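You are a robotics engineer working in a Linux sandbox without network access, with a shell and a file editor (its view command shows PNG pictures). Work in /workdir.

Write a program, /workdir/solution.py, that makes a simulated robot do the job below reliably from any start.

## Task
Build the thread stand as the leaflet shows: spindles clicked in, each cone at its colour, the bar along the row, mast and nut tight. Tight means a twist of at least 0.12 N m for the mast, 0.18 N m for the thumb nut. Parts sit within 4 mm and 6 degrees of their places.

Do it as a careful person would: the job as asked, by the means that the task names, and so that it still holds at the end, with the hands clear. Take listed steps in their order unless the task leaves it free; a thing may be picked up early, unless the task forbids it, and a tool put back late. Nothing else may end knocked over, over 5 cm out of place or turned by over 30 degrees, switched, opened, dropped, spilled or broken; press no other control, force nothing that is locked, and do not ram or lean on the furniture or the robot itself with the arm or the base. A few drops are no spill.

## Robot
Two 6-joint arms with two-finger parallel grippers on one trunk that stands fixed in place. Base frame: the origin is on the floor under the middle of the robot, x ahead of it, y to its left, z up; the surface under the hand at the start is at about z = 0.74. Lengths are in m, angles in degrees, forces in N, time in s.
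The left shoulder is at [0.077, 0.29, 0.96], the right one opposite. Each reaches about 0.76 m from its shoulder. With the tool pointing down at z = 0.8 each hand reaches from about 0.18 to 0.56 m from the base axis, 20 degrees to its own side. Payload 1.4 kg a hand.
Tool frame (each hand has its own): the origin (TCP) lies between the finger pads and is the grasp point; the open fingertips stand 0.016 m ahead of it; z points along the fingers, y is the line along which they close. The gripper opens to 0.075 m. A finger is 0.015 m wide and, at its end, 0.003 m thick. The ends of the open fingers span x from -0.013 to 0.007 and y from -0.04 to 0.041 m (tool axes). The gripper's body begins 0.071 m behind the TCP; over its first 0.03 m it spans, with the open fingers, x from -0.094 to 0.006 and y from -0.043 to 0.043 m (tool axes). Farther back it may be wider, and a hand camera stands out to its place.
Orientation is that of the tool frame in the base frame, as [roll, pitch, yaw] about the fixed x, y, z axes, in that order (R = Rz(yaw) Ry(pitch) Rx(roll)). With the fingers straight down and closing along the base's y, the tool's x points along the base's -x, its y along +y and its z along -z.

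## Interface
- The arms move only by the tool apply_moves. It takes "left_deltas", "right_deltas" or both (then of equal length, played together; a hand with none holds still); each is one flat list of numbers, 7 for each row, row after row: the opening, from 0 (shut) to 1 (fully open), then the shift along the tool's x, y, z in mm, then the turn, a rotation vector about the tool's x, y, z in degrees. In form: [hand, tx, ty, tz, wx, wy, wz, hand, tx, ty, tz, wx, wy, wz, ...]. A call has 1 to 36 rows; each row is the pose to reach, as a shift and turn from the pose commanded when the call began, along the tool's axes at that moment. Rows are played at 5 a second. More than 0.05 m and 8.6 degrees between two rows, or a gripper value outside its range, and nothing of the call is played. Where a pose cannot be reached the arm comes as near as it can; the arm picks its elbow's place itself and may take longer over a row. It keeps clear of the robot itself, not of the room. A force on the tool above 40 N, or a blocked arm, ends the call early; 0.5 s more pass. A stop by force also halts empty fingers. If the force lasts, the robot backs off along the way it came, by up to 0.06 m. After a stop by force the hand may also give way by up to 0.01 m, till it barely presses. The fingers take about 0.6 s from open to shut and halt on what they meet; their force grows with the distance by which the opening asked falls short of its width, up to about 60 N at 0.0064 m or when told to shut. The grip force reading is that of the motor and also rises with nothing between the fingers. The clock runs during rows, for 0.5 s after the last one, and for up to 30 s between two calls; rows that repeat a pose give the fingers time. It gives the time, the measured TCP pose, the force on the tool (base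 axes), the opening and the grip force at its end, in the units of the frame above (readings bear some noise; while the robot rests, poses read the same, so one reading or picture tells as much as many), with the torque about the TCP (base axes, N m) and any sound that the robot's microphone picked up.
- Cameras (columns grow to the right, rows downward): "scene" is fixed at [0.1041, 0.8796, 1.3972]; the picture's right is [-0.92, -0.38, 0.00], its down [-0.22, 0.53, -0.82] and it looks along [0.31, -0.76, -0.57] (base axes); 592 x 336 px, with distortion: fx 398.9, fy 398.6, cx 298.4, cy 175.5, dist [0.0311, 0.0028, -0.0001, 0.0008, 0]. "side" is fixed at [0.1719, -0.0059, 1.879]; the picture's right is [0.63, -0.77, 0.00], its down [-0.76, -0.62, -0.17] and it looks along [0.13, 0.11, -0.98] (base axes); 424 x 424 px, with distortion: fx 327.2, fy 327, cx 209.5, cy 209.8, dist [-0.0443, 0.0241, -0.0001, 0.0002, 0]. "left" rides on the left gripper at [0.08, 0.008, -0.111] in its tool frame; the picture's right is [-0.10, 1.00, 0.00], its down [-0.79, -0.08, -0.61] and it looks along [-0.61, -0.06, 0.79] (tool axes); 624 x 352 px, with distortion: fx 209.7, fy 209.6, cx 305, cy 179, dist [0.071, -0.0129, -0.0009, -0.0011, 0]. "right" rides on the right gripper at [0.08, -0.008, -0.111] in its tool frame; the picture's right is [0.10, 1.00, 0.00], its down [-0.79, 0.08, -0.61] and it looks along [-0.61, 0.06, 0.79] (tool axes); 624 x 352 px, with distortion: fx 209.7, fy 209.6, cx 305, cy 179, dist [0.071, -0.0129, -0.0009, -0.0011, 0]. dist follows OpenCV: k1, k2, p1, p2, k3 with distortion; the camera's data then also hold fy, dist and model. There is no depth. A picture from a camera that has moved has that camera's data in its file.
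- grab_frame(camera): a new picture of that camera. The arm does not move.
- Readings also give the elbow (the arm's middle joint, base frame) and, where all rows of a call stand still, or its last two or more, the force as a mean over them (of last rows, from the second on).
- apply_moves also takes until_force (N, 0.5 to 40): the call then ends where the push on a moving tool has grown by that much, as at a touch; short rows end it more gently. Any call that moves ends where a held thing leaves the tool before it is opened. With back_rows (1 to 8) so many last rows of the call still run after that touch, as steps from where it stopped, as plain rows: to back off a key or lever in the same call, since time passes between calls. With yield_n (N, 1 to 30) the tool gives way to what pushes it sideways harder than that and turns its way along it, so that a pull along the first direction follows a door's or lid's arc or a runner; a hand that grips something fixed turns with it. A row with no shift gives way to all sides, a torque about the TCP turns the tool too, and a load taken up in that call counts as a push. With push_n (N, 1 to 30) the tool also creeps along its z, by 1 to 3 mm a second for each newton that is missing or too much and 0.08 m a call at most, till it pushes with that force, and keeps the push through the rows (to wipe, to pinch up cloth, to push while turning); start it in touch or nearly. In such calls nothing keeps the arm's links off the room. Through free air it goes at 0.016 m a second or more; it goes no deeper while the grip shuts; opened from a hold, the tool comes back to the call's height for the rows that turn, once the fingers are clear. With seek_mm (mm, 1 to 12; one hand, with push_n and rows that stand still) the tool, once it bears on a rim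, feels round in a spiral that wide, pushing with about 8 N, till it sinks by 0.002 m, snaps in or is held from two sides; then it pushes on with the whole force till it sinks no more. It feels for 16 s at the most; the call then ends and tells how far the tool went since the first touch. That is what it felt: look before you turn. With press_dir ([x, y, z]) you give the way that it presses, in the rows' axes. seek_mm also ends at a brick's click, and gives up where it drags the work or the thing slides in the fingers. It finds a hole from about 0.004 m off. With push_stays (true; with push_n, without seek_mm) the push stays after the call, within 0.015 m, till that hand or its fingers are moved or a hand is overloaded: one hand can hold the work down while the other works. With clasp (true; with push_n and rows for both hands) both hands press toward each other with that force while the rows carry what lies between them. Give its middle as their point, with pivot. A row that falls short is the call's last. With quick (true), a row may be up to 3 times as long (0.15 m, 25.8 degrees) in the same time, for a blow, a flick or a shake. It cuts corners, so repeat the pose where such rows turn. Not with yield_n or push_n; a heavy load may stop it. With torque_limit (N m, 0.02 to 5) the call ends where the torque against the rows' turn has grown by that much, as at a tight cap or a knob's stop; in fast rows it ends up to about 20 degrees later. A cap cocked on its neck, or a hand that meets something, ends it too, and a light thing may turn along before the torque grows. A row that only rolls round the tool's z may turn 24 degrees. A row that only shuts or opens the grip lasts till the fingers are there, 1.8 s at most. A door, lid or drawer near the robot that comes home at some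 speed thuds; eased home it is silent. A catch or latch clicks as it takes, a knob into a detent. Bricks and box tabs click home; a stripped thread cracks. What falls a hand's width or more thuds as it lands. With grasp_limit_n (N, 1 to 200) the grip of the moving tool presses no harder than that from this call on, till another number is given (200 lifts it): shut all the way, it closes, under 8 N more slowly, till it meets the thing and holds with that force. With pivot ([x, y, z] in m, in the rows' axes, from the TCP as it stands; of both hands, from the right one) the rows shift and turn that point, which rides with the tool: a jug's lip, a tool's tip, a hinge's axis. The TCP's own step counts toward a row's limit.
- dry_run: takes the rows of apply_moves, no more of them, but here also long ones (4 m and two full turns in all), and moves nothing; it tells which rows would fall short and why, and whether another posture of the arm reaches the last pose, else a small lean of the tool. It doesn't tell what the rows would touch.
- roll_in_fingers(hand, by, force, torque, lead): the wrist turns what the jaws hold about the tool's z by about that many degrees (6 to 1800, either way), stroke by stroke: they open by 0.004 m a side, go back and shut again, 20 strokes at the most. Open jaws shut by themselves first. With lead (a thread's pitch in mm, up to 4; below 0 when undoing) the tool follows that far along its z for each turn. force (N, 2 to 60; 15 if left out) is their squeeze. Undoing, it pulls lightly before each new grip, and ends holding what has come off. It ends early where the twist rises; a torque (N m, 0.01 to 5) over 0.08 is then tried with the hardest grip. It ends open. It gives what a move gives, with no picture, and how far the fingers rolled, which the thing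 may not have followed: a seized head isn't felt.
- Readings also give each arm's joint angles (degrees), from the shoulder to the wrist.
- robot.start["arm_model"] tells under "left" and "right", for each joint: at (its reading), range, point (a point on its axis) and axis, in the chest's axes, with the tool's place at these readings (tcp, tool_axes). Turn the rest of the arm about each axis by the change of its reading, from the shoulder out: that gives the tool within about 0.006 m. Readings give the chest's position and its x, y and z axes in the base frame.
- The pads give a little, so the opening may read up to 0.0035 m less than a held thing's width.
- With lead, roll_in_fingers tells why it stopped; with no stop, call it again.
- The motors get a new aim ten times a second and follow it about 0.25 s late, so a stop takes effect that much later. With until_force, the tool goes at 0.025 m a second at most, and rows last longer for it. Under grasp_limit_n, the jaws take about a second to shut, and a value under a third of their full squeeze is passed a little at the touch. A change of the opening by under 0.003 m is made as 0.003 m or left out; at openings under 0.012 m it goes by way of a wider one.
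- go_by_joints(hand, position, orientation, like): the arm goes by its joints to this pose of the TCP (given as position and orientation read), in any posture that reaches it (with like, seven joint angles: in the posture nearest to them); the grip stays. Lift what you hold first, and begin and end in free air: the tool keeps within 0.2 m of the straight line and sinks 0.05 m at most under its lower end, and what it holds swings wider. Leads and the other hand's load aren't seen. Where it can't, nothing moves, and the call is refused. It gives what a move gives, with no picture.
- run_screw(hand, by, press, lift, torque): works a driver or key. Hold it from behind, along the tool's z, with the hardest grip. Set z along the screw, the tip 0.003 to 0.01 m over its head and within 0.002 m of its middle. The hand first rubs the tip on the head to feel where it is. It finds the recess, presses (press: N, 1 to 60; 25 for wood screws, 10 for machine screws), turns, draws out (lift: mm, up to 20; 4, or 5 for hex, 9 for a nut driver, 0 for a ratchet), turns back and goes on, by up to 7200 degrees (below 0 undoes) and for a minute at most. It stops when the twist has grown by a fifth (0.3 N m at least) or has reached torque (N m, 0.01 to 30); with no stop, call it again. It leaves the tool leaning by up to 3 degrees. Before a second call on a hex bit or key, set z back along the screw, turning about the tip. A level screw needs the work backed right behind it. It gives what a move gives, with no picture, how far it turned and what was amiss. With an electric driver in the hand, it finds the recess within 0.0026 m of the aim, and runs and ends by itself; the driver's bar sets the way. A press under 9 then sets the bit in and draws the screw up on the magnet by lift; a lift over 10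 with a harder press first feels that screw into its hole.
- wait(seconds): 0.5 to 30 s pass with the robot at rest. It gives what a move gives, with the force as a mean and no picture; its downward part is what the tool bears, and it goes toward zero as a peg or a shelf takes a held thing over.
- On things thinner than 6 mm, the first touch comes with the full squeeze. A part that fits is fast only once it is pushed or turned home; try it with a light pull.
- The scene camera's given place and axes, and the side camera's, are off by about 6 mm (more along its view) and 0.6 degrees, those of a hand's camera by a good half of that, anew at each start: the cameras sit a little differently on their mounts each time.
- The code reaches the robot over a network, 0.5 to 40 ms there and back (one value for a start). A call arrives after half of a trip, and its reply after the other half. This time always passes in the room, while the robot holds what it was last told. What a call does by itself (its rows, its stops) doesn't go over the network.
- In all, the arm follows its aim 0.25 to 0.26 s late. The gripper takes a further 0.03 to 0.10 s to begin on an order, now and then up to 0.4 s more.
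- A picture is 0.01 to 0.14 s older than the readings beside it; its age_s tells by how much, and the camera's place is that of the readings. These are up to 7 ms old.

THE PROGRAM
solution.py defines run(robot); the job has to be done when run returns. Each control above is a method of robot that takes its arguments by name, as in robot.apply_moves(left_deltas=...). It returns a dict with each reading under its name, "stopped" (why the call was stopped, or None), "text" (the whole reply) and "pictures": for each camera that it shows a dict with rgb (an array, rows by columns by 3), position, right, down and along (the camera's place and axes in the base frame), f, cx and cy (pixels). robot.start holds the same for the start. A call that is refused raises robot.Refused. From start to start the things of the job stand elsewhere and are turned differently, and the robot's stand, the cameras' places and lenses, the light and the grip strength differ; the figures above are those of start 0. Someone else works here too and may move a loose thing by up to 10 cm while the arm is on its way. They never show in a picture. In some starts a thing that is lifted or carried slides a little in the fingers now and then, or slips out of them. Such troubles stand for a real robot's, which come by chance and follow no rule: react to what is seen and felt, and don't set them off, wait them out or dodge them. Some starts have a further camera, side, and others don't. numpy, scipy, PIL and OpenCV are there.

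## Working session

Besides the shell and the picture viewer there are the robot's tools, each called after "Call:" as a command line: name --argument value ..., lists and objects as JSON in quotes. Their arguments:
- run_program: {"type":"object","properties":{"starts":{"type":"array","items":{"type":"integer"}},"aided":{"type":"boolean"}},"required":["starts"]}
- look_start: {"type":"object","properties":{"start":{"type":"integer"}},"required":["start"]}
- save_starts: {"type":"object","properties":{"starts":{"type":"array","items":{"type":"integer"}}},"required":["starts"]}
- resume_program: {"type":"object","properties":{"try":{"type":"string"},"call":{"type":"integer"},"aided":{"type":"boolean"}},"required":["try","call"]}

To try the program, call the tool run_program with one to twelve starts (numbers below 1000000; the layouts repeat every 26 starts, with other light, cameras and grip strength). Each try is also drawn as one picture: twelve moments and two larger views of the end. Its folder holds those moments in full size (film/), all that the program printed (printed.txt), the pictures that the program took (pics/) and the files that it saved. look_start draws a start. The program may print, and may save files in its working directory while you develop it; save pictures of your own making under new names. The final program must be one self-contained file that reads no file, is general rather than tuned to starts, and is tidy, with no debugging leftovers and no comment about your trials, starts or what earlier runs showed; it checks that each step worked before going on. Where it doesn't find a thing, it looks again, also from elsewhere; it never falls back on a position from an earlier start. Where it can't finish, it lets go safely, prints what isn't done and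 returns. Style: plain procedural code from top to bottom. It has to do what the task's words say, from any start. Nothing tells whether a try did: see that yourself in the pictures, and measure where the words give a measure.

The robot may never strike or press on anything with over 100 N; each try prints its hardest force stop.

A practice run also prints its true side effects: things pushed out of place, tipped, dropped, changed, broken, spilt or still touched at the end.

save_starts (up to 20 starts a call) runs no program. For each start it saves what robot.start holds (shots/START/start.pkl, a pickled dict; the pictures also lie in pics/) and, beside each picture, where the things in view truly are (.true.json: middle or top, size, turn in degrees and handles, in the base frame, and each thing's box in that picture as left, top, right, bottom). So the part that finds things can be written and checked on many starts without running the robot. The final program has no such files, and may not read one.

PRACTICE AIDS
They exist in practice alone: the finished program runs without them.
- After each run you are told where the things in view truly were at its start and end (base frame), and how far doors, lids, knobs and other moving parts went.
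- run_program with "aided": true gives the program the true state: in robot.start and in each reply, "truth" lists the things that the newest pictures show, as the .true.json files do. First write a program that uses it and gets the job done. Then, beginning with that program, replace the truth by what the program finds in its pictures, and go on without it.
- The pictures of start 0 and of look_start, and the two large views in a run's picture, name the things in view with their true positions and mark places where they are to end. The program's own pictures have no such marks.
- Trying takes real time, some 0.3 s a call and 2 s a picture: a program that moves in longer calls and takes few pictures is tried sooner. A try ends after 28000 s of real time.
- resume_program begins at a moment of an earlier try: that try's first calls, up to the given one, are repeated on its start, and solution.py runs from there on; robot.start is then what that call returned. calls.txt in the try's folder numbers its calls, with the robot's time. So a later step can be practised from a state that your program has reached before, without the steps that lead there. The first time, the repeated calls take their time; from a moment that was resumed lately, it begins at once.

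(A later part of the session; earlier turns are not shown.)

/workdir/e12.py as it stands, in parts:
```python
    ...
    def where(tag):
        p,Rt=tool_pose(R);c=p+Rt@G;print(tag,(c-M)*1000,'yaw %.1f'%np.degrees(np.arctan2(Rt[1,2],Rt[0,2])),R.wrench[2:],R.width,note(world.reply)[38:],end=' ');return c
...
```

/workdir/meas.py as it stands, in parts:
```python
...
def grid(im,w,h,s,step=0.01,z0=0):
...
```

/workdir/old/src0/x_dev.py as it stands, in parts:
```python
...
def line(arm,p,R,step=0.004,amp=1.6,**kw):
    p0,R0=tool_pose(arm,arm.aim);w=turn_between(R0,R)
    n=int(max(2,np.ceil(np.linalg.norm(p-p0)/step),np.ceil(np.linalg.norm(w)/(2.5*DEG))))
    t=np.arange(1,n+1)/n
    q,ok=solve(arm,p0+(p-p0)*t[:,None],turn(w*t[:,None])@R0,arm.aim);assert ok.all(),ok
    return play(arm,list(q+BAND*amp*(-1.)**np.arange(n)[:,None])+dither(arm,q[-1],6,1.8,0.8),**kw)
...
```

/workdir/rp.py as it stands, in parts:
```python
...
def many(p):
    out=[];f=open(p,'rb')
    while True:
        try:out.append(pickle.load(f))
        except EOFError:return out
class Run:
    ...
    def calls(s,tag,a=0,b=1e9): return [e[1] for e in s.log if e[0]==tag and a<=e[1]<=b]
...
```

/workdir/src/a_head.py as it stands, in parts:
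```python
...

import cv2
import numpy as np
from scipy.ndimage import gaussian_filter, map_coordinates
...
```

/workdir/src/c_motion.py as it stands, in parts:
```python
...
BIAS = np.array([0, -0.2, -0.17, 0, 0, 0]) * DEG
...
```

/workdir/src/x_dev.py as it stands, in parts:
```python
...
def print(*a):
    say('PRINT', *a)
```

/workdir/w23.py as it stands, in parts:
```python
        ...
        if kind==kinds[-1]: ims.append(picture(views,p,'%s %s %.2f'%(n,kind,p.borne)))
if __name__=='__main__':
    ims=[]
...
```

```bash
cd /workdir; for s in 104 105 106 107 108 109 110 111 112 113 114 115; do echo "== $s"; grep -E "DROP|FAILED|PRINT|PASS" runs/053_start$s/log.txt | cut -c1-130; done
```

```text
== 104
  77  233.9 DROP mast row 14 31 [401.84  14.86 877.9 ]
  79  236.4 PRINT setback: dev drop
 154  464.3 PASS mast cost 1.2 pitch 35 at 190 yaw 345 [ 13.29   5.76 105.91  48.49  64.03  68.84]
 300  796.0 DROP spindle row 5 22 [499.29  61.59 830.1 ]
 302  799.2 PRINT setback: dev drop
 389 1049.1 PASS spindle cost 5.4 pitch 35 at 77 yaw 15 [19.17 26.5  90.72 19.17 53.49 64.13]
 492 1283.9 PRINT setback: the dish is not made out in the fingers
 621 1571.0 DROP cone row 9 26 [389.58 206.35 923.89]
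 623 1574.3 PRINT setback: dev drop
 696 1779.3 PASS cone cost 26.6 pitch 35 at 75 yaw 60 [ 26.93  -9.54 132.43 -28.41  69.66 -50.95]
 713 1827.5 PRINT setback: the cone cannot be brought to its seat in this hold
 773 1974.9 DROP bar row 10 22 [ 279.19  107.67 1064.37]
 775 1978.2 PRINT setback: dev drop
 917 2256.5 DROP nut row 8 25 [ 462.57 -364.98  938.71]
 919 2259.8 PRINT setback: dev drop
 974 2391.7 PASS nut cost 6.3 pitch 50 at 6 yaw 240 [ 38.16  20.53 111.47 -49.06  75.85  67.14]
1005 2467.3 PRINT setback: the nut is not made out in the fingers
1184 2871.3 PRINT the thread stand is built
== 105
  84  248.0 DROP mast row 14 29 [ 467.97 -119.19  832.09]
  86  251.3 PRINT setback: dev drop
 136  443.3 PRINT setback: the mast is not where it was
 236  795.1 PRINT setback: no mast can be taken
 321 1033.3 PASS mast cost 5.4 pitch 50 at 190 yaw 315 [ 32.58  22.92 128.55 -64.53  47.7  -20.1 ]
 496 1435.5 DROP spindle row 12 33 [494.81 100.3  942.82]
 498 1438.8 PRINT setback: dev drop
 562 1636.9 PASS spindle cost 6.5 pitch 50 at 77 yaw 30 [  7.14  19.88 102.09  49.63  36.84  22.4 ]
 711 1981.1 DROP cone row 8 17 [409.5  136.09 886.55]
 713 1984.2 PRINT setback: dev drop
 799 2217.8 DROP bar row 18 24 [ 430.48   20.   1009.2 ]
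 801 2221.1 PRINT setback: dev drop
 898 2453.4 DROP nut row 10 19 [ 668.98 -408.43  807.61]
 900 2456.7 PRINT setback: dev drop
1031 2762.4 PRINT setback: the nut cannot be lined up
1213 3181.7 PRINT the thread stand is built
== 106
  74  232.8 DROP mast row 9 27 [476.72 -97.32 857.36]
  76  236.1 PRINT setback: dev drop
 153  483.2 PRINT setback: no mast can be taken
 233  735.7 PASS mast cost 3.0 pitch 50 at 190 yaw 300 [ 46.95  25.97 126.84 -63.96  78.76 -17.43]
 411 1110.5 DROP spindle row 10 18 [426.78 -65.87 837.8 ]
 413 1113.8 PRINT setback: dev drop
 530 1478.8 PRINT setback: the spindle has not taken hold
 559 1539.9 PRINT setback: the spindle has not taken hold
 559 1539.9 PRINT setback: the hands find no way to pass the spindle on
 559 1539.9 FAILED spindle
 588 1614.6 PRINT setback: the hands find no way to pass the spindle on
 610 1690.7 DROP bar row 12 18 [267.44 -10.96 835.78]
 612 1694.0 PRINT setback: dev drop
 680 1905.4 PRINT setback: no bar can be brought to its seat
 744 2119.9 PRINT setback: the bar is not where it was
 744 2119.9 FAILED bar
== 107
  78  250.8 DROP mast row 15 35 [379.39 -99.12 861.03]
  80  253.7 PRINT setback: dev drop
 146  449.2 PASS mast cost 1.6 pitch 35 at 190 yaw 315 [ 53.46  -8.67 142.42 -22.79  86.04 -16.39]
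 317  819.2 DROP spindle row 6 13 [ 355.81 -126.5   812.89]
 319  822.5 PRINT setback: dev drop
 405 1085.0 PASS spindle cost 3.1 pitch 50 at 69 yaw 75 [13.97 16.56 81.08 35.54 33.08 89.78]
 568 1438.4 DROP cone row 13 30 [458.33 420.15 968.12]
 570 1441.7 PRINT setback: dev drop
 664 1665.9 DROP bar row 8 23 [236.98  26.46 968.86]
 666 1669.0 PRINT setback: dev drop
 696 1735.5 PRINT setback: no bar can be brought to its seat
 724 1810.7 PRINT setback: no bar can be brought to its seat
 753 1886.6 PRINT setback: no bar can be brought to its seat
 753 1886.6 FAILED bar
== 108
  81  237.0 DROP mast row 18 30 [472.68 113.91 869.81]
  83  240.3 PRINT setback: dev drop
 155  454.5 PASS mast cost 1.4 pitch 35 at 190 yaw 30 [30.93 -6.   90.37 57.26 68.78 93.54]
 314  811.0 DROP spindle row 14 22 [508.62 -66.63 984.9 ]
 316  814.3 PRINT setback: dev drop
 388 1050.9 PASS spindle cost 2.9 pitch 5 at 69 yaw 75 [ 21.18   1.32 113.05 -23.47  76.45  95.98]
 393 1070.0 PRINT setback: the spindle is not where it was
 427 1155.1 PASS spindle cost 5.1 pitch 50 at 69 yaw 0 [ 29.37  13.31  88.13  29.47  65.32 100.11]
 447 1203.8 PRINT setback: the fingers did not close on the spindle
 483 1288.6 PASS spindle cost 6.8 pitch 35 at 69 yaw 0 [  9.09  12.35 122.43   8.19  54.33  57.08]
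 496 1333.5 PRINT setback: the fingers did not close on the spindle
 496 1333.5 FAILED spindle
 530 1422.3 PASS spindle cost 2.6 pitch 50 at 69 yaw 0 [ 23.15 -16.53 108.95  33.48  81.6   82.12]
 554 1480.2 PRINT setback: the fingers did not close on the spindle
 625 1669.8 DROP bar row 6 18 [263.17  91.63 798.46]
 627 1673.0 PRINT setback: dev drop
 730 1920.5 DROP nut row 9 36 [ 466.84 -239.61  945.08]
 732 1923.8 PRINT setback: dev drop
 806 2128.9 PRINT setback: the hands find no way to pass the nut on
 806 2128.9 PASS nut cost 10.1 pitch 50 at 6 yaw 255 [ 19.74 -18.66 145.36 -33.21  52.69  87.71]
 996 2576.9 PRINT the thread stand is built
== 109
  74  250.7 DROP mast row 17 32 [ 354.67 -107.58  842.5 ]
  76  253.9 PRINT setback: dev drop
 148  462.6 PASS mast cost 1.5 pitch 50 at 190 yaw 315 [ 43.57 -14.35 134.81 -15.25  92.7  -41.01]
 219  576.8 PRINT setback: the mast cannot be lined up
 619 1082.5 PRINT setback: the mast does not go in
 753 1392.9 DROP spindle row 8 21 [ 342.52 -191.62  971.17]
 755 1396.2 PRINT setback: dev drop
 840 1656.1 PASS spindle cost 3.2 pitch 5 at 77 yaw 30 [ 21.61 -15.08 114.44  55.69  64.46  81.89]
 982 1974.3 DROP cone row 10 19 [402.92 138.86 890.71]
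 984 1977.4 PRINT setback: dev drop
1051 2190.6 PASS cone cost 27.3 pitch 5 at 75 yaw 210 [14.85 18.63 66.78 43.18 55.86 69.84]
1068 2233.3 PRINT setback: the cone cannot be brought to its seat in this hold
1130 2386.3 DROP bar row 7 18 [280.8   27.36 808.05]
1132 2389.6 PRINT setback: dev drop
1220 2586.2 DROP nut row 11 19 [ 559.6  -248.78 1029.36]
1222 2589.5 PRINT setback: dev drop
1274 2756.6 PRINT setback: no nut can be taken
1322 2913.5 PRINT setback: no nut can be taken
1369 3067.0 PRINT setback: no nut can be taken
1369 3067.0 FAILED nut
== 110
  73  239.6 DROP mast row 7 13 [ 556.68 -257.66  797.33]
  75  242.9 PRINT setback: dev drop
 146  465.0 PASS mast cost 2.1 pitch 35 at 190 yaw 165 [23.31 23.17 62.96 34.   58.95 82.76]
 292  799.6 PRINT setback: the rack is not where it was
 333  907.2 DROP spindle row 14 21 [ 552.3   -20.51 1052.12]
 335  910.1 PRINT setback: dev drop
 406 1117.9 PRINT setback: the spindle is not where it was
 471 1305.1 PRINT setback: no spindle can be taken
 471 1305.1 FAILED spindle
 529 1497.0 DROP bar row 12 25 [ 313.98   19.53 1060.83]
 531 1500.3 PRINT setback: dev drop
 669 1810.9 DROP nut row 6 20 [ 445.9  -316.5   938.44]
 671 1814.2 PRINT setback: dev drop
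 746 2036.2 PASS nut cost 6.8 pitch 50 at 6 yaw 135 [ 31.35  17.91 102.01 -15.01  57.37 107.75]
 799 2153.7 PRINT setback: the nut is not where it was
1049 2787.2 PRINT setback: the nut does not get tight
1157 3043.0 PRINT the thread stand is built
== 111
  76  241.0 DROP mast row 6 13 [ 542.37 -164.15  792.64]
  78  244.3 PRINT setback: dev drop
 146  436.0 PASS mast cost 1.5 pitch 35 at 190 yaw 300 [ 27.83   7.6  102.06 -15.64  58.9  -42.32]
 298  789.2 DROP spindle row 8 21 [477.88 -99.35 832.91]
 300  792.5 PRINT setback: dev drop
 359  971.3 PRINT setback: no spindle can be taken
 409 1148.8 PRINT setback: no spindle can be taken
 488 1416.9 PASS spindle cost 5.3 pitch 50 at 69 yaw 315 [ 35.39  29.19 130.76 -68.75  84.4  -31.6 ]
 641 1718.1 PRINT setback: the adapter cannot be lined up
 713 1830.1 PRINT setback: the adapter cannot be lined up
 797 1987.0 PRINT setback: the adapter has turned in the fingers
 849 2121.2 DROP cone row 5 16 [434.14 439.37 778.24]
 851 2124.5 PRINT setback: dev drop
 948 2343.5 DROP bar row 7 21 [ 317.38   10.02 1030.03]
 950 2346.8 PRINT setback: dev drop
1005 2513.2 PRINT setback: no bar can be brought to its seat
1057 2674.4 PRINT setback: no bar can be taken
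1105 2827.2 PRINT setback: no bar can be brought to its seat
1105 2827.2 FAILED bar
== 112
  72  233.9 DROP mast row 5 13 [ 471.99 -273.41  786.15]
  74  237.2 PRINT setback: dev drop
 143  434.3 PASS mast cost 1.6 pitch 35 at 190 yaw 345 [ 49.09   2.05 126.9  -42.17  63.26 -48.47]
 325  831.4 DROP spindle row 16 30 [427.87  32.27 915.23]
 327  834.7 PRINT setback: dev drop
 407 1059.9 PASS spindle cost 2.7 pitch 35 at 77 yaw 300 [30.05 17.89 80.11 22.55 74.9  88.85]
 452 1169.2 PRINT setback: the dish is not where it was
 610 1523.3 DROP cone row 4 17 [437.62 171.86 907.85]
 612 1526.6 PRINT setback: dev drop
 718 1785.4 DROP bar row 12 18 [479.33 301.66 820.23]
 720 1788.7 PRINT setback: dev drop
 763 1888.5 PRINT setback: stopped in row 8 (left hand): the held thing left the tool; the commanded pose is now the measured one
 858 2087.3 DROP nut row 12 19 [ 559.4  -386.49  820.64]
 860 2090.6 PRINT setback: dev drop
1165 2738.0 PRINT the thread stand is built
== 113
  72  234.6 DROP mast row 4 13 [ 558.53 -203.03  780.  ]
  74  237.6 PRINT setback: dev drop
 223  490.7 PRINT setback: the mast cannot be lined up
 360  680.8 PRINT setback: the mast cannot be lined up
 439  795.5 PRINT setback: the mast cannot be lined up
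 439  795.5 FAILED mast
 695 1311.4 DROP spindle row 10 34 [ 553.82  -29.77 1002.51]
 697 1314.7 PRINT setback: dev drop
 762 1495.2 PASS spindle cost 1.7 pitch 5 at 69 yaw 60 [36.5   6.44 90.5  46.25 76.6  88.56]
 997 1922.8 DROP cone row 12 24 [512.18 199.05 963.07]
 999 1926.1 PRINT setback: dev drop
1079 2171.2 PASS cone cost 2.7 pitch 35 at 75 yaw 30 [  6.52   2.04 100.32  41.74  46.75  47.51]
1121 2276.2 PRINT the thread stand is built
== 114
  76  242.4 DROP mast row 4 20 [ 645.45 -403.48  850.92]
  78  245.8 PRINT setback: dev drop
 161  457.6 PASS mast cost 1.6 pitch 35 at 190 yaw 330 [ 50.11   4.73 118.02 -31.74  81.92 -40.54]
 346  860.8 DROP spindle row 8 14 [ 413.73 -148.45  811.33]
 348  864.1 PRINT setback: dev drop
 430 1123.4 PASS spindle cost 2.3 pitch 35 at 69 yaw 120 [ 22.49   8.25 101.79  12.51  60.07  95.49]
 572 1429.1 DROP cone row 6 16 [311.03 435.37 786.96]
 574 1432.4 PRINT setback: dev drop
 669 1665.5 DROP bar row 15 23 [ 382.58  -21.22 1035.88]
 671 1668.8 PRINT setback: dev drop
 704 1744.9 PRINT setback: no bar can be brought to its seat
 731 1815.4 PRINT setback: no bar can be brought to its seat
 761 1888.2 PRINT setback: no bar can be brought to its seat
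 761 1888.2 FAILED bar
== 115
  75  244.7 DROP mast row 11 29 [ 424.9  -158.53  854.83]
  77  248.0 PRINT setback: dev drop
 139  439.0 PASS mast cost 2.1 pitch 20 at 190 yaw 315 [ 14.    18.7  124.32 -22.48  55.22  94.3 ]
 293  814.1 DROP spindle row 5 19 [453.85  35.39 818.11]
 295  817.4 PRINT setback: dev drop
 363 1024.1 PASS spindle cost 3.1 pitch 50 at 69 yaw 60 [ 28.64 -25.53 139.46  -0.19  73.31  -5.74]
 524 1364.3 DROP cone row 8 16 [264.96 211.42 798.49]
 526 1367.6 PRINT setback: dev drop
 621 1629.4 DROP bar row 16 22 [ 386.73  -35.96 1008.47]
 623 1632.7 PRINT setback: dev drop
 763 2013.0 DROP nut row 24 32 [ 376.79  -41.09 1030.11]
 765 2016.3 PRINT setback: dev drop
 840 2250.9 PRINT setback: the fingers did not close on the nut
 897 2432.2 PRINT setback: no nut can be taken
 943 2598.2 PRINT setback: no nut can be taken
 943 2598.2 FAILED nut
```

```bash
cd /workdir; cat lg.sh; grep -h "held" runs/053_start1*/log.txt | awk '$4>0.045' | cut -c1-100 | head -14; awk '$1>=130 && $1<=300' runs/053_start113/log.txt | grep -v borne | cut -c1-170 | head -70
```

```text
#!/bin/bash
# lg.sh run from to [keep]
if [ -z "$4" ]; then grep -v "score\|in rack\|calibrated\|borne" runs/$1/log.txt; else cat runs/$1/log.txt; fi | awk -v a=$2 -v b=$3 '$1>=a && $1<=b' | sed 's/  */ /g; s/\[ /[/g' | cut -c1-170
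 620 1567.2   held 0.0526 [-0.62  0.12 -0.12] [ 0.36 -0.77 -0.01]
 696 1779.3   held 0.0573 [-0.31  0.31  0.34] [-0.    0.41 -0.02]
 698 1788.5   held 0.0573 [0.01 0.28 0.18] [ 0.02  0.36 -0.02]
 713 1827.5   held 0.0525 [-1.19  0.17  2.84] [-0.09 -0.05 -0.02]
 735 1884.0   held 0.0509 [0.08 0.1  0.25] [-0.52  0.09  0.01]
 710 1977.6   held 0.0523 [-0.61 -0.04  0.41] [-0.23 -0.28 -0.  ]
 763 2127.3   held 0.0527 [0.24 0.   0.23] [-0.15 -0.03  0.  ]
 567 1433.7   held 0.0517 [-0.44 -0.    0.32] [ 0.24 -0.26  0.01]
 625 1583.8   held 0.0513 [ 0.29  0.17 -0.18] [ 0.37  0.36 -0.  ]
 981 1970.3   held 0.0517 [-0.07  0.16  0.31] [ 0.21 -0.49  0.01]
1051 2190.6   held 0.0572 [-0.46  0.29  0.21] [-0.21 -0.45 -0.01]
1053 2199.1   held 0.0572 [-0.62 -0.    0.04] [-0.13 -0.67 -0.  ]
1068 2233.3   held 0.0524 [0.98 0.04 0.79] [0.23 0.02 0.  ]
1090 2292.8   held 0.0524 [-0.63  0.07  0.08] [-0.48 -0.33 -0.01]
 130  373.9   steered 6 [0.13 0.04] gap 7.4 [ 0.   -0.02  0.18  0.   -0.01 -0.13]
 132  373.9   way [-2.66 -1.05 -7.45] miss 0.89 askew [-0.03 -0.2 ] hold [-0.59 -0.05 -1.67] [-0.29 -0.66 -0.  ]
 137  381.8   steered 5 [0.04 0.13] gap 7.6 [ 0.    0.01  0.2   0.   -0.06 -0.19]
 139  381.8   way [-2.82 -1.23 -7.4 ] miss 0.81 askew [ 0.12 -0.13] hold [-0.01  0.   -1.89] [-0.33 -0.47 -0.  ]
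 140  384.4     dip [ 0.61 -0.76 -0.48] [-0.2  0.3 -0.2]
 141  386.7     stuck [ 0.73 -0.83 -0.49] [ 0.4 -0.3  0.8]
 142  388.0     dip [ 1.52 -3.56 -1.63] [0.1 0.9 5.5]
 143  390.3     stuck [ 1.82 -2.16 -0.46] [ 0.2 -0.5  2.1]
 144  391.6     dip [ 1.52 -3.99 -1.62] [0.4 1.4 6.1]
 147  394.0   DIPPED mast [-0.3  0. ] [-0.46 -0.25 -0.89] [1.9 1.3 3.7]
 150  395.9   way [ 2.06  1.55 -6.08] miss 5.08 askew [ 0.19 -0.47] hold [-0.83 -0.09 -1.36] [-0.32 -0.64 -0.  ]
 153  397.9   way [ 0.04  4.99 -4.99] miss 6.50 askew [ 1.62 -0.45] hold [ 0.01 -0.02 -1.95] [-0.2  0.3  0. ]
 156  399.9   way [ 0.93 -3.99 -2.87] miss 3.74 askew [-0.72 -0.5 ] hold [-0.59 -0.03 -1.55] [-0.24 -0.98 -0.  ]
 168  418.4   steered 11 [1.05 0.04] gap 5.0 [ 0.14 -0.08  0.35  0.   -0.2  -0.19]
 170  418.4   way [-3.85 -0.45 -5.67] miss 2.28 askew [-0.23  0.3 ] hold [-0.99 -0.12 -1.45] [-0.26 -0.8   0.  ]
 182  436.8   steered 11 [0.97 1.33] gap 5.6 [ 0.14 -0.21  0.28  0.   -0.37 -0.16]
 184  436.8   way [-1.84  1.25 -5.52] miss 2.67 askew [ 0.06 -0.05] hold [-0.91 -0.18 -1.38] [-0.15 -0.68  0.  ]
 196  455.3   steered 11 [1.1  1.22] gap 5.8 [ 0.14 -0.21  0.27  0.   -0.17 -0.13]
 198  455.3   way [-2.16  0.59 -5.8 ] miss 2.10 askew [0.73 0.05] hold [-0.22 -0.05 -1.84] [-0.22  0.46  0.  ]
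 210  473.7   steered 11 [0.7  0.51] gap 6.5 [ 0.14 -0.28  0.31  0.   -0.31 -0.13]
 212  473.7   way [-2.01 -4.25 -6.45] miss 2.60 askew [-0.22  0.16] hold [ 0.76  0.03 -2.28] [-0.29 -0.29 -0.  ]
 223  490.7   steered 11 [0.16 0.1 ] gap 5.7 [ 0.14 -0.36  0.2   0.   -0.23 -0.09]
 223  490.7 PRINT setback: the mast cannot be lined up
 224  492.8 ASSEMBLE mast 0.0 yaw 85 cost 1.3
 230  513.3   watcher [170.75 170.75  64.7 ] merit 4.4 99
 232  513.3   way [  0.94   1.18 -30.25] miss 12.26 askew [ 0.06 -0.12] hold [ 0.63  0.   -2.26] [-0.2  -0.57 -0.  ]
 235  517.5   way [-1.91  0.08 -6.6 ] miss 1.77 askew [ 0.18 -0.18] hold [-0.69 -0.09 -1.54] [-0.3  -0.76 -0.  ]
 247  536.1   steered 11 [0.11 1.45] gap 7.0 [ 0.14 -0.29  0.18  0.    0.07 -0.09]
 249  536.1   way [-0.22 -2.75 -7.05] miss 2.22 askew [ 0.01 -0.53] hold [-0.67 -0.02 -1.68] [-0.11 -0.41 -0.  ]
 261  554.6   steered 11 [0.82 0.43] gap 7.4 [ 0.14 -0.26  0.06  0.   -0.09 -0.18]
 263  554.6   way [-4.84 -5.49 -8.11] miss 4.16 askew [-0.63  0.17] hold [-0.47 -0.08 -1.74] [-0.24 -0.91 -0.  ]
 275  573.2   steered 11 [0.11 0.42] gap 7.0 [ 0.14 -0.42  0.16  0.    0.02 -0.25]
 277  573.2   way [-1.86 -1.47 -7.1 ] miss 0.50 askew [ 0.12 -0.07] hold [-0.62 -0.04 -1.61] [-0.29 -0.62 -0.  ]
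 278  575.8     dip [-0.22 -0.24  0.03] [ 0.6 -1.4 -0.6]
 279  578.3     stuck [ 0.25 -0.11 -0.17] [ 1.5 -0.3  2.3]
 280  579.6     dip [ 0.72 -2.64 -1.15] [1.9 1.4 7.6]
 281  581.9     stuck [ 0.51 -0.53 -0.07] [-0.3 -0.8  0.6]
 282  583.2     dip [ 0.24 -2.75 -1.31] [2.1 1.1 8.4]
 285  585.6   DIPPED mast [-0.3  0. ] [ 0.33 -0.94  0.38] [0.1 0.2 3.6]
 288  587.5   way [ 0.71  1.85 -9.69] miss 5.69 askew [0.03 0.09] hold [-0.01 -0.06 -2.05] [-0.07 -0.25 -0.  ]
 291  589.5   way [-2.87 -0.67 -8.25] miss 1.46 askew [0.34 0.2 ] hold [ 1.11  0.   -2.44] [-0.27 -0.09  0.  ]
```

```bash
cd /workdir; cat /tmp/mv.py; awk '$1>=76 && $1<=130' runs/053_start113/log.txt | grep -v "borne\|score" | cut -c1-170 | head -30;  python3 /tmp/mv.py 053_start113 156 200 1 | head -50
```

```text
import sys
sys.path.insert(0,'/workdir')
from rp import *
np.set_printoptions(precision=1,suppress=True,linewidth=200)
n,a,b,k=sys.argv[1],int(sys.argv[2]),int(sys.argv[3]),int(sys.argv[4])
for c,arms in many('/workdir/runs/%s/moves.pkl'%n):
    if a<=c<=b:
        aim,q,w,width,lag=arms[k];print(c,np.degrees(q),np.degrees(aim-q),w[:3],'%.1f'%(width*1000))
 107  316.8 mast in rack [0.24 0.23 0.17 0.17 0.65]
 107  316.8 spindle in rack [0.74 0.77 0.76 0.76]
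 107  316.8 plan mast [ 560.85 -199.55  750.  ] 0.0 cost 0.8
 107  316.8 TAKE mast None right tilt 0 at 190 pitch 35 lean 0 draw 0 yaw 11
 109  334.8   at hover [-3.14  0.36  2.04]
 111  337.0   at 30 [ 0.98 -0.17 -0.  ]
 113  340.1   at 0 [ 1.3  -0.09 -0.99] [ 3.1  -3.5  -2.81]
 116  344.8   held 0.021 [ 0.63 -0.13 -2.3 ] [-0.32 -0.25 -0.01]
 116  344.8 ASSEMBLE mast 0.0 yaw 85 cost 0.4
 119  360.3   watcher [170.75 170.75  64.7 ] merit 4.4 99
 121  360.3   way [  3.38   6.99 -25.6 ] miss 16.84 askew [ 1.04 -0.72] hold [ 0.14 -0.05 -2.09] [-0.27 -0.28 -0.  ]
 124  364.5   way [-0.21 -0.66 -7.38] miss 2.44 askew [-0.14 -0.54] hold [-0.59 -0.02 -1.57] [-0.24 -0.86 -0.  ]
 130  373.9   steered 6 [0.13 0.04] gap 7.4 [ 0.   -0.02  0.18  0.   -0.01 -0.13]
157 [ 39.4  29.1  70.4  52.6  64.1 -39.4] [ 0.  -0.9 -0.9 -0.6 -0.6  0.1] [-0.8 -0.6 -2.2] 21.0
158 [ 39.4  29.1  70.4  52.4  64.1 -39.3] [-0.  -0.4 -0.4 -0.3 -0.1 -0. ] [ 2.6  1.1 -0.2] 21.0
159 [ 39.4  29.1  70.4  52.4  64.1 -39.3] [-0.  -0.8 -0.4 -0.3 -0.  -0.1] [-0.7 -0.4 -1. ] 21.0
160 [ 39.4  28.7  70.4  52.4  64.5 -39.3] [ 0.  -0.1 -0.5 -0.4 -0.3  0. ] [-0.3  0.4 -0.8] 21.0
161 [ 39.4  28.7  70.4  52.4  64.4 -39.3] [ 0.1 -0.5 -0.4 -0.4 -0.2  0. ] [-0.3  0.1 -1.1] 21.0
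162 [ 39.4  28.7  70.4  52.4  64.4 -39.3] [ 0.  -0.4 -0.4 -0.4 -0.3  0. ] [-0.9 -0.8 -1.8] 21.0
163 [ 39.4  28.7  70.4  52.4  64.4 -39.3] [ 0.  -0.4 -0.5 -0.3 -0.3 -0. ] [ 0.   0.  -1.9] 21.0
164 [ 39.3  28.7  70.4  52.4  63.9 -39.4] [ 0.  -0.4 -0.4 -0.4  0.2  0. ] [-1.1 -0.6 -1.8] 21.0
165 [ 39.4  28.7  70.4  52.4  64.4 -39.3] [-0.  -0.5 -0.4 -0.4 -0.3  0. ] [ 0.7  0.1 -0.6] 21.0
166 [ 39.5  28.7  70.4  52.4  64.4 -39.3] [-0.2 -0.5 -0.4 -0.3 -0.4 -0. ] [-0.2  0.  -1.2] 21.0
167 [ 39.5  28.7  70.3  52.6  64.4 -39.3] [-0.1 -0.5 -0.4 -0.6 -0.3  0. ] [-1.8 -0.4 -2.1] 21.0
168 [ 39.5  28.7  70.3  52.3  64.4 -39.3] [ 0.1 -0.4 -0.4 -0.2 -0.1 -0. ] [ 0.1  1.1 -0.9] 21.0
171 [ 39.5  28.7  70.3  53.   63.8 -39.3] [ 0.1 -0.4 -0.4 -0.9  0.5 -0. ] [-0.9 -0.1 -0.6] 21.0
172 [ 39.5  28.7  70.3  52.1  64.  -39.3] [-0.  -0.4 -0.5 -0.1 -0.   0. ] [ 0.4 -0.1 -1.2] 21.0
173 [ 39.5  28.7  70.3  52.1  64.  -39.3] [ 0.  -0.4 -0.4 -0.1 -0.   0. ] [ 0.3  0.8 -0.8] 21.0
174 [ 39.5  28.7  70.3  52.6  64.2 -39.3] [ 0.  -0.5 -0.4 -0.6 -0.3 -0. ] [ 1.2  0.5 -1.7] 21.0
175 [ 39.5  28.7  70.3  52.6  64.2 -39.3] [ 0.  -0.5 -0.4 -0.6 -0.2 -0. ] [ 0.2  0.9 -0.9] 21.0
176 [ 39.5  28.7  70.3  52.1  64.1 -39.3] [-0.  -0.4 -0.4 -0.1 -0.1  0. ] [ 0.6  1.1 -1. ] 21.0
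177 [ 39.5  28.7  70.3  52.6  64.2 -39.3] [ 0.  -0.4 -0.4 -0.6 -0.2 -0. ] [-0.1 -0.1 -0.8] 21.0
178 [ 39.5  28.7  70.3  52.6  64.2 -39.3] [ 0.1 -0.5 -0.4 -0.6 -0.2  0. ] [ 0.8  1.5 -0.6] 21.0
179 [ 39.4  28.7  70.3  52.2  63.9 -39.3] [ 0.1 -0.4 -0.4 -0.2  0.1 -0. ] [ 0.6  0.5 -1.3] 21.0
180 [ 39.4  28.7  70.4  52.2  63.9 -39.3] [ 0.1 -0.4 -0.5 -0.2  0.1 -0. ] [-0.9 -1.1 -1.7] 21.0
181 [ 39.5  28.7  70.4  52.2  63.9 -39.3] [-0.1 -0.4 -0.4 -0.2 -0.   0. ] [ 0.4  0.2 -0.6] 21.0
182 [ 39.4  28.7  70.4  52.6  64.4 -39.3] [ 0.  -0.4 -0.4 -0.6 -0.5 -0. ] [ 1.   0.6 -1.7] 21.0
185 [ 39.5  28.6  70.4  52.2  64.  -39.3] [ 0.  -0.4 -0.5 -0.2 -0.  -0. ] [ 0.4 -0.1 -0.9] 21.0
186 [ 39.5  28.7  70.4  52.2  64.1 -39.3] [-0.1 -0.4 -0.4 -0.3 -0.1  0. ] [-0.3 -1.4 -2.1] 21.0
187 [ 39.6  28.7  70.3  52.2  64.1 -39.3] [-0.1 -0.5 -0.4 -0.3 -0.   0. ] [ 0.1  0.  -2. ] 21.0
188 [ 39.6  28.7  70.4  52.2  64.5 -39.3] [-0.1 -0.4 -0.5 -0.3 -0.4 -0. ] [-1.3 -1.  -0.9] 21.0
189 [ 39.5  28.7  70.4  52.2  64.4 -39.3] [ 0.  -0.4 -0.5 -0.3 -0.3 -0. ] [-0.3  0.3 -1.6] 21.0
190 [ 39.5  28.6  70.4  52.2  64.4 -39.3] [ 0.1 -0.4 -0.5 -0.3 -0.2  0. ] [ 0.3 -0.1 -1.7] 21.0
191 [ 39.5  28.7  70.4  52.2  63.9 -39.3] [ 0.  -0.4 -0.4 -0.3  0.2  0. ] [ 0.8 -0.4 -1.8] 21.0
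192 [ 39.6  28.7  70.4  52.5  64.5 -39.3] [-0.  -0.5 -0.4 -0.6 -0.4 -0. ] [ 0.8  0.1 -1.3] 21.0
193 [ 39.6  28.7  70.4  52.5  64.5 -39.3] [-0.  -0.4 -0.4 -0.6 -0.4 -0. ] [ 0.4  0.7 -1.3] 21.0
194 [ 39.6  28.7  70.3  52.4  64.1 -39.3] [ 0.1 -0.5 -0.4 -0.5  0.1  0. ] [-0.8  0.  -1.5] 21.0
195 [ 39.6  28.7  70.4  52.1  64.1 -39.3] [ 0.  -0.5 -0.5 -0.2  0.1 -0. ] [ 0.5  1.1 -1.7] 21.0
196 [ 39.6  28.7  70.4  52.1  64.1 -39.3] [-0.  -0.4 -0.5 -0.2  0.  -0. ] [ 0.3 -0.4 -1.5] 21.0
199 [ 39.5  28.6  70.4  52.   63.4 -39.3] [ 0.1 -0.4 -0.5 -0.1  0.8  0. ] [ 1.4  0.7 -1.7] 21.0
200 [ 39.6  28.6  70.4  52.   63.6 -39.3] [ 0.  -0.4 -0.4 -0.4  0.1  0. ] [-0.4 -0.5 -2.2] 21.0
```

```bash
cd /workdir; ls runs | cut -c1-3 | uniq -c | tail -12; cat > /tmp/st.py <<'EOF'
import glob,re,collections,sys
for f in sorted(glob.glob('/workdir/runs/0[45]*/log.txt')):
    if f.split('/')[-2][:3] < '046': continue
    kind=None; st=collections.defaultdict(list); dips=collections.Counter(); asm=collections.Counter(); fails=collections.Counter()
    for l in open(f):
        w=l.split()
        if len(w)<3: continue
        if w[2]=='ASSEMBLE': kind=w[3]; asm[kind]+=1
        if w[2]=='steered': st[kind].append(int(w[3]))
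        if w[2]=='DIPPED': dips[kind]+=1
        if 'lined up' in l or 'not go in' in l: fails[kind]+=1
    print(f.split('/')[-2], ' '.join('%s %d/%d/%d/%d%s'%(k[:3],asm[k],dips[k],len(v),sum(x==11 for x in v),'!'*fails[k]) for k,v in st.items()))
EOF
python3 /tmp/st.py
```

```text
      4 042
      8 043
      2 044
      1 045
     12 046
      3 047
     12 048
     12 049
     12 050
      1 051
     12 052
     12 053
046_start1 mas 1/1/2/0 spi 4/4/6/1 dis 4/4/5/2 ada 4/4/5/1 con 4/4/3/0 bar 1/1/1/1 nut 1/1/4/1
046_start11 mas 1/1/3/1 spi 4/4/6/2 dis 4/4/6/2 ada 4/4/5/1 con 4/4/4/0 bar 1/1/4/3 nut 1/1/2/0
046_start12 mas 1/1/2/1 spi 4/4/5/2 dis 1/1/1/0
046_start13 mas 1/1/1/0 spi 4/4/6/2 dis 4/4/6/1 ada 4/4/5/0 con 4/4/3/0 bar 1/1/5/3 nut 1/3/9/3
046_start14 mas 1/1/3/1 spi 4/4/12/3 dis 4/4/5/0 ada 4/4/5/2 con 4/4/4/0 bar 1/1/2/0 nut 1/1/2/0
046_start15 mas 1/1/3/2 spi 5/4/12/5! dis 4/4/8/2 ada 4/4/6/1 con 4/4/2/0 bar 2/1/2/1 nut 2/10/23/6!
046_start19 mas 1/1/2/2 spi 4/3/4/1
046_start2 mas 1/1/2/2 spi 4/4/5/0 dis 4/4/7/3 ada 5/6/13/3!
046_start21 mas 1/1/4/3 spi 4/4/10/2 dis 4/4/9/3 ada 4/5/11/1 con 4/3/2/0
046_start23 mas 1/1/2/1 spi 4/4/4/2 dis 4/5/6/2 ada 4/4/7/2 con 4/4/2/0 bar 1/1/1/0 nut 2/1/6/3!
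046_start3 mas 1/3/8/6 spi 4/4/6/3 dis 4/4/8/3 ada 4/4/9/3 con 3/3/2/0
046_start8 mas 1/1/1/0 spi 4/4/5/0 dis 4/4/7/0 ada 4/4/8/1 con 3/3/3/0
047_start11 
047_start13 
047_start23 
048_start38 mas 1/1/1/0 spi 4/4/5/3 dis 4/4/5/2 ada 4/4/3/1 con 5/4/4/0 bar 1/1/1/0 nut 1/1/1/0
048_start42 mas 1/1/2/0 spi 4/4/8/1 dis 5/5/3/1 ada 4/4/5/2 con 4/4/3/0 bar 1/1/1/1 nut 1/1/2/0
048_start45 mas 1/1/4/2 spi 4/4/7/2 dis 4/4/5/2 ada 5/5/6/1 con 5/4/2/0 bar 1/1/2/0
048_start47 mas 1/1/2/1 spi 4/4/4/1 dis 5/4/9/0! ada 4/4/7/3 con 4/4/2/0 bar 1/1/2/2 nut 1/1/1/0
048_start50 mas 1/1/1/1 spi 4/4/7/2 dis 4/4/6/2 ada 4/4/10/4 con 4/4/4/0 bar 1/1/1/0 nut 1/3/12/5
049_start0 
049_start10 spi 1/1/1/0 dis 1/1/1/0 ada 1/1/1/0 con 2/1/1/0
049_start11 mas 1/1/1/0
049_start12 mas 1/1/2/1 bar 1/1/1/1 nut 2/1/1/0
049_start13 mas 1/1/1/0 bar 3/2/9/2!
049_start3 
049_start4 spi 2/1/3/1
049_start5 
049_start6 spi 1/1/1/0 dis 1/1/2/1 ada 2/1/1/0
049_start7 spi 1/1/3/2 dis 1/1/2/1 ada 1/1/1/0
049_start8 spi 1/1/2/2 dis 1/1/1/0 ada 2/1/3/0
049_start9 spi 1/1/1/1 dis 1/1/1/0 ada 2/2/6/3 con 1/1/1/0
050_start0 
050_start1 spi 1/1/1/1 dis 2/1/1/0 ada 1/1/1/1 con 2/1/1/0
050_start10 
050_start12 mas 2/1/1/1 spi 6/5/16/6!
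050_start2 spi 2/2/3/0 dis 2/1/1/0 ada 2/1/1/0 con 2/1/1/1
050_start3 spi 2/1/1/0 dis 2/1/1/1 ada 4/3/2/0
050_start4 mas 1/1/4/3 spi 1/1/1/0 dis 2/1/1/1 ada 2/1/2/0 con 2/1/1/0 bar 1/3/7/2
050_start5 mas 2/2/5/4 bar 3/2/13/3!! nut 4/3/7/2
050_start6 spi 2/1/1/0 dis 2/1/1/0
050_start7 
050_start8 spi 2/1/1/0
050_start9 mas 2/1/3/2 spi 1/1/2/0 dis 2/1/3/2 bar 2/1/2/0 nut 3/2/4/3
051_start0 
052_start13 spi 3/1/12/4!
052_start14 
052_start15 spi 2/1/1/0 dis 1/1/1/0 con 1/1/1/0
052_start16 spi 2/1/1/0 dis 2/1/1/1 ada 2/1/1/0 con 2/1/1/0
052_start17 mas 3/5/21/13! spi 2/1/4/3 dis 2/1/2/0 ada 1/1/1/0
052_start18 
052_start19 spi 2/1/1/0 dis 2/1/1/0 ada 3/1/1/0 con 2/1/1/0
052_start20 mas 2/1/1/1 spi 1/1/1/1 ada 1/1/1/1 con 2/1/1/0
052_start21 mas 1/1/2/1
052_start22 
052_start23 mas 2/1/2/1 spi 3/1/1/0 dis 2/1/2/1 ada 4/1/1/1 con 2/1/1/0 bar 1/1/2/1 nut 3/2/4/0
052_start24 mas 6/7/17/7!!
053_start104 mas 2/1/2/0 spi 2/1/2/0 dis 2/2/5/2 con 3/1/1/0 bar 2/1/4/2 nut 3/1/5/1
053_start105 mas 2/1/2/1 spi 2/1/1/0 ada 1/1/2/1 con 2/1/1/0 bar 2/1/1/1 nut 2/1/6/2!
053_start106 mas 2/2/3/2 spi 3/2/2/0
053_start107 mas 2/1/2/1 spi 2/1/1/0 dis 1/1/1/0 ada 1/1/3/0 con 2/1/1/0
053_start108 mas 2/1/1/0 bar 1/2/2/0 nut 2/1/1/0
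053_start109 mas 4/11/34/11!! spi 2/1/1/0 dis 1/1/1/0 ada 1/1/1/0 con 3/1/1/0 bar 1/1/2/0
053_start110 mas 1/1/2/1 bar 2/1/3/2 nut 2/1/1/1
053_start111 mas 1/1/1/0 spi 2/1/2/0 dis 1/1/1/0 ada 4/2/9/6!! con 1/1/1/1
053_start112 mas 1/1/3/3 dis 1/1/3/0 ada 1/1/2/1 con 2/1/1/0 bar 2/1/2/0 nut 1/1/3/1
053_start113 mas 4/5/30/18!!! spi 2/1/1/0 dis 1/1/4/1 ada 1/4/5/0
053_start114 mas 2/1/3/3 spi 2/1/2/0 dis 1/1/1/0 con 1/1/1/0
053_start115 mas 2/1/1/1 spi 2/1/1/1 dis 1/1/2/0 ada 1/1/2/0 con 1/1/1/0 bar 2/1/1/0
```

```bash
cd /workdir; cat rp.py | head -40; cat > w25.py <<'EOF'
import sys,pickle,numpy as np
from rp import many
import matplotlib; matplotlib.use('Agg'); import matplotlib.pyplot as plt
DEG=np.pi/180
FR=np.array([0.55,0.45,1.12,1.45,1.05,0.95])*DEG; BIAS=np.array([0,-0.2,-0.17,0,0,0])*DEG
def nudges(run):
    M={c:a for c,a in many('/workdir/runs/%s/moves.pkl'%run)}; calls=sorted(M)
    out=[]; knack=np.zeros((2,2,6)); kind=None
    for l in open('/workdir/runs/%s/log.txt'%run):
        w=l.split()
        if len(w)>3 and w[2]=='ASSEMBLE': kind=w[3]
        if len(w)>3 and w[2]=='steered':
            c=int(w[0]); n=int(w[3])
            for cc in range(c-n+(n<11),c+1):
                if cc not in M: continue
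                prev=calls[calls.index(cc)-1]
                k=int(np.abs(M[cc][1][0]-M[prev][1][0]).max()>np.abs(M[cc][0][0]-M[prev][0][0]).max())
                aim,q,wr,width,lag=M[cc][k]; q0=M[prev][k][1]
                goal=aim-BIAS-lag.mean(0); ch=goal-q0; ch[np.abs(ch)<1e-7]=0
                if np.abs(ch[[0,2,5]]).max()>1e-6 or not ch.any(): continue
                s=np.sign(ch); ways=(ch>0).astype(int),np.arange(6)
                cmd=aim+s*(FR+(lag[1]-lag[0])/2+knack[k][ways])
                out.append((cc,k,kind,ch/DEG,(q-q0)/DEG,(cmd-q0)/DEG,q0/DEG))
                short=s*(goal-q); stuck=short>0.7*np.abs(ch)
                knack[k][ways]+=np.clip(0.4*short,np.where(stuck,0.07,-0.15)*DEG,0.15*DEG); knack[k]=np.clip(knack[k],-.8*DEG,.8*DEG)
    return out
if __name__=='__main__':
    runs=sys.argv[1:]
    fig,ax=plt.subplots(len(runs),4,figsize=(16,3*len(runs)))
    for r,run in enumerate(runs):
        N=nudges(run)
        for i,j in enumerate((3,4)):
            for k,col in ((0,'b'),(1,'r')):
                S=[n for n in N if n[1]==k and n[3][j]]
                if not S: continue
                d,a,c=(np.array([n[m][j] for n in S]) for m in (3,4,5))
                ax[r,2*i].plot(d,a,col+'.'); ax[r,2*i+1].plot(c,a,col+'.')
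            ax[r,2*i].set_xlim(-1,1); ax[r,2*i].set_ylim(-1,1); ax[r,2*i].grid(); ax[r,2*i+1].grid(); ax[r,2*i].set_title(run+' j%d want/got'%j)
    plt.tight_layout(); plt.savefig('v/a.png',dpi=80)
EOF
python3 w25.py 053_start113 053_start109 048_start50 053_start111
```

```text
"replay of snapshots"
import sys,pickle,io,glob,os,numpy as np,cv2
from off import *
def many(p):
    out=[];f=open(p,'rb')
    while True:
        try:out.append(pickle.load(f))
        except EOFError:return out
class Run:
    def __init__(s,name,S=None):
        s.dir='/workdir/runs/'+name;s.S=S or load('abcdefghijx');s.S.DEV.on=False
        s.log=many(s.dir+'/log.pkl')
        if isinstance(s.log[0],list):s.log=s.log[0]
        s.files=sorted((f for f in glob.glob(s.dir+'/pics/*.png') if not os.path.basename(f).startswith('000')),key=lambda f:int(os.path.basename(f).split('_')[0]))
        s.cache={}
        s.start=None
    def pic(s,i):
        if i not in s.cache:s.cache[i]=cv2.imread(s.files[i])[...,::-1].copy()
        return s.cache[i]
    def get(s,tag,call,k=0):
        c=[e for e in s.log if e[0]==tag and e[1]>=call];e=c[k]
        run=s
        class U(pickle.Unpickler):
            def persistent_load(self,i): return None if i=='robot' else run.pic(i)
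        w,what=U(io.BytesIO(e[2])).load()
        s.S.world.__dict__.clear();s.S.world.__dict__.update(w.__dict__);s.S.world.ledge=s.S.make_thing('ledge',[0,0,.74]);s.call=e[1]
        return what
    def calls(s,tag,a=0,b=1e9): return [e[1] for e in s.log if e[0]==tag and a<=e[1]<=b]
def around(S,view,found,point,half=(60,60),s=4,text=''):
    eye,axes,_=S.frame(view.arm.camera,view.stances);u=S.project(view.arm,(point-eye)@axes)
    H,W=view.rgb.shape[:2];x,y=W-1-u[0],H-1-u[1]
    x=int(np.clip(x-half[0],0,W-2*half[0]));y=int(np.clip(y-half[1],0,H-2*half[1]))
    return overlay(S,view,found,s,(x,y,2*half[0],2*half[1]),text)
def show(ims,cols): cv2.imwrite('/workdir/v/a.png',mont(ims,cols))Traceback (most recent call last):
  File "/workdir/w25.py", line 3, in <module>
    import matplotlib; matplotlib.use('Agg'); import matplotlib.pyplot as plt
    ^^^^^^^^^^^^^^^^^
ModuleNotFoundError: No module named 'matplotlib'
```

View /workdir/v/a.png

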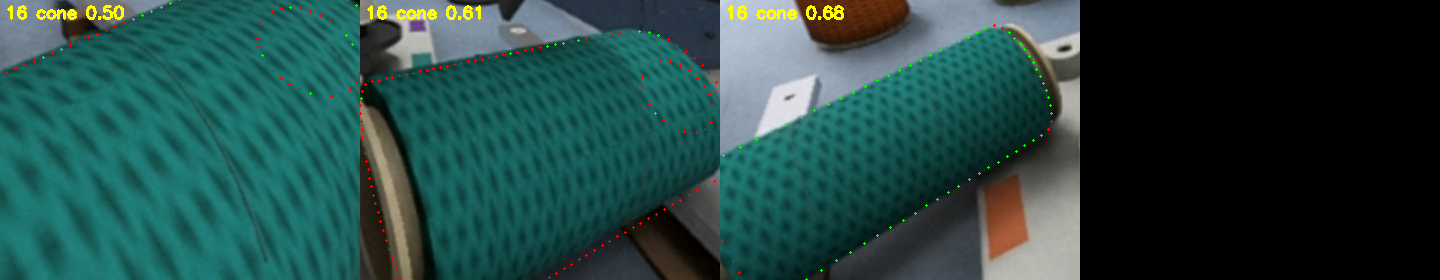

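```bash
cd /workdir; python3 - <<'EOF'
s=open('w25.py').read()
s=s.replace("import matplotlib; matplotlib.use('Agg'); import matplotlib.pyplot as plt\n","import cv2\n")
s=s[:s.index("if __name__")]+'''
def panel(series,xl,yl,title,W=330,H=240):
    im=np.full((H,W,3),255,np.uint8)
    X=lambda x:int((x-xl[0])/(xl[1]-xl[0])*W); Y=lambda y:int(H-(y-yl[0])/(yl[1]-yl[0])*H)
    for g in np.arange(-5,5.1,0.5):
        cv2.line(im,(X(g),0),(X(g),H),(200,200,200) if g else (0,0,0)); cv2.line(im,(0,Y(g)),(W,Y(g)),(200,200,200) if g else (0,0,0))
    for x,y,col in series:
        for a,b in zip(x,y): cv2.circle(im,(X(a),Y(b)),2,col,-1)
    cv2.putText(im,title,(3,12),0,0.4,(0,0,0)); cv2.rectangle(im,(0,0),(W-1,H-1),(0,0,0))
    return im
if __name__=='__main__':
    rows=[]
    for run in sys.argv[1:]:
        N=nudges(run); row=[]
        for j in (3,4):
            A,B=[],[]
            for k,col in ((0,(255,0,0)),(1,(0,0,255))):
                S=[n for n in N if n[1]==k and n[3][j]]
                d,a,c=(np.array([n[m][j] for n in S]) for m in (3,4,5))
                A.append((d,a,col));B.append((c,a,col))
            row+=[panel(A,(-1,1),(-1,1),run+' j%d want/got'%j),panel(B,(-3,3),(-1,1),'cmd/got')]
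        rows.append(np.hstack(row))
    cv2.imwrite('v/a.png',np.vstack(rows))
'''
open('w25.py','w').write(s)
EOF
python3 w25.py 053_start113 053_start109 048_start50 053_start111
```

```text
(no output)
```

View /workdir/v/a.png

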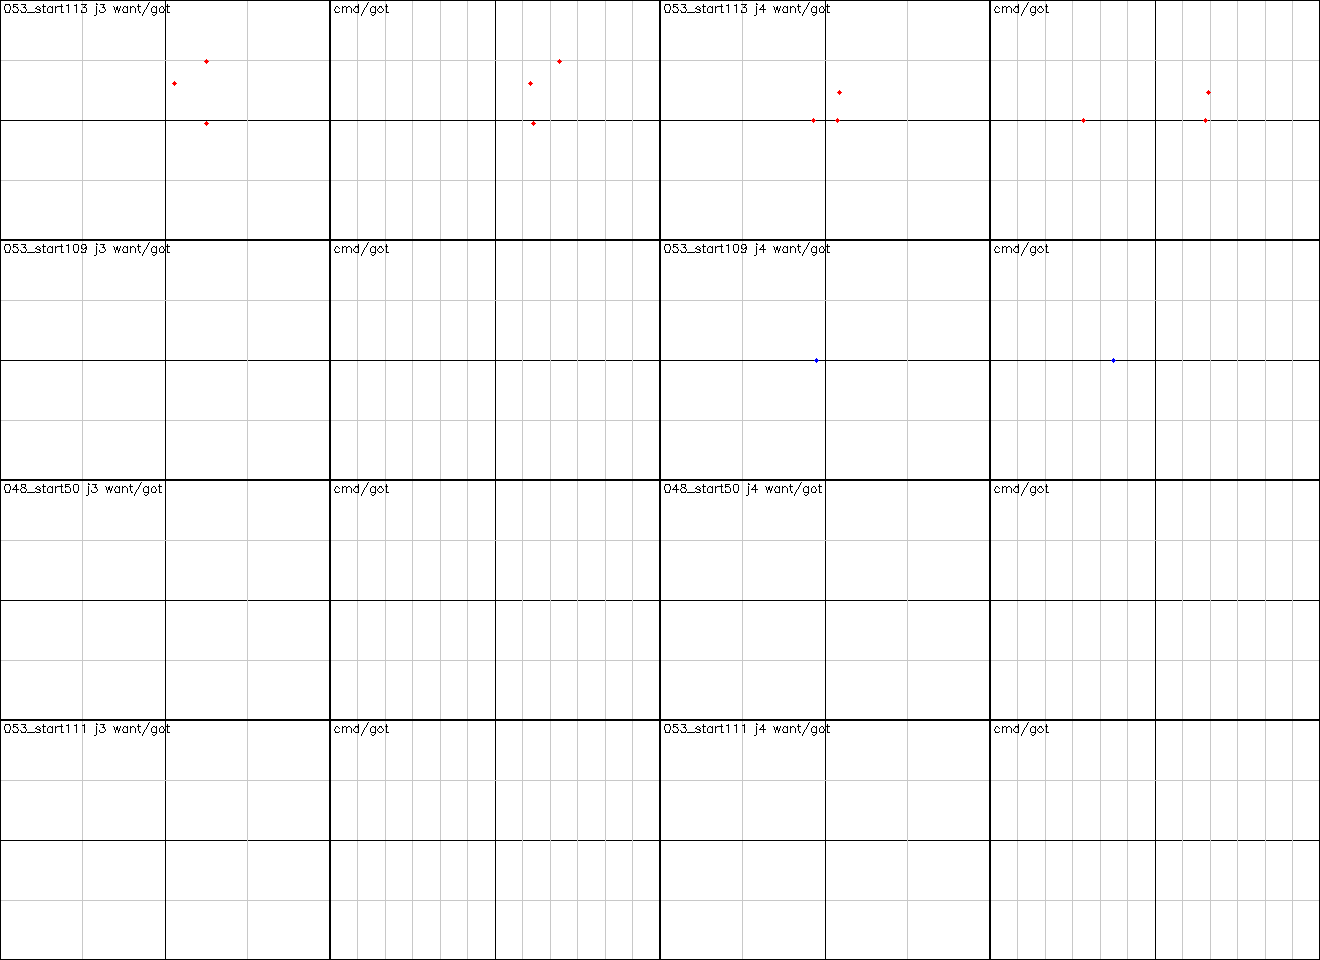

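```bash
cd /workdir; python3 - <<'EOF'
s=open('w25.py').read()
s=s.replace("""                k=int(np.abs(M[cc][1][0]-M[prev][1][0]).max()>np.abs(M[cc][0][0]-M[prev][0][0]).max())
                aim,q,wr,width,lag=M[cc][k]; q0=M[prev][k][1]
""","""                if cc==calls[-1]: continue
                nxt=calls[calls.index(cc)+1]
                k=int(np.abs(M[cc][1][0]-M[nxt][1][0]).max()>np.abs(M[cc][0][0]-M[nxt][0][0]).max())
                _,q,wr,width,lag=M[cc][k]; q0=M[prev][k][1]; aim=M[nxt][k][0]
""")
open('w25.py','w').write(s)
EOF
python3 w25.py 053_start113 053_start109 048_start50 053_start111
```

```text
(no output)
```

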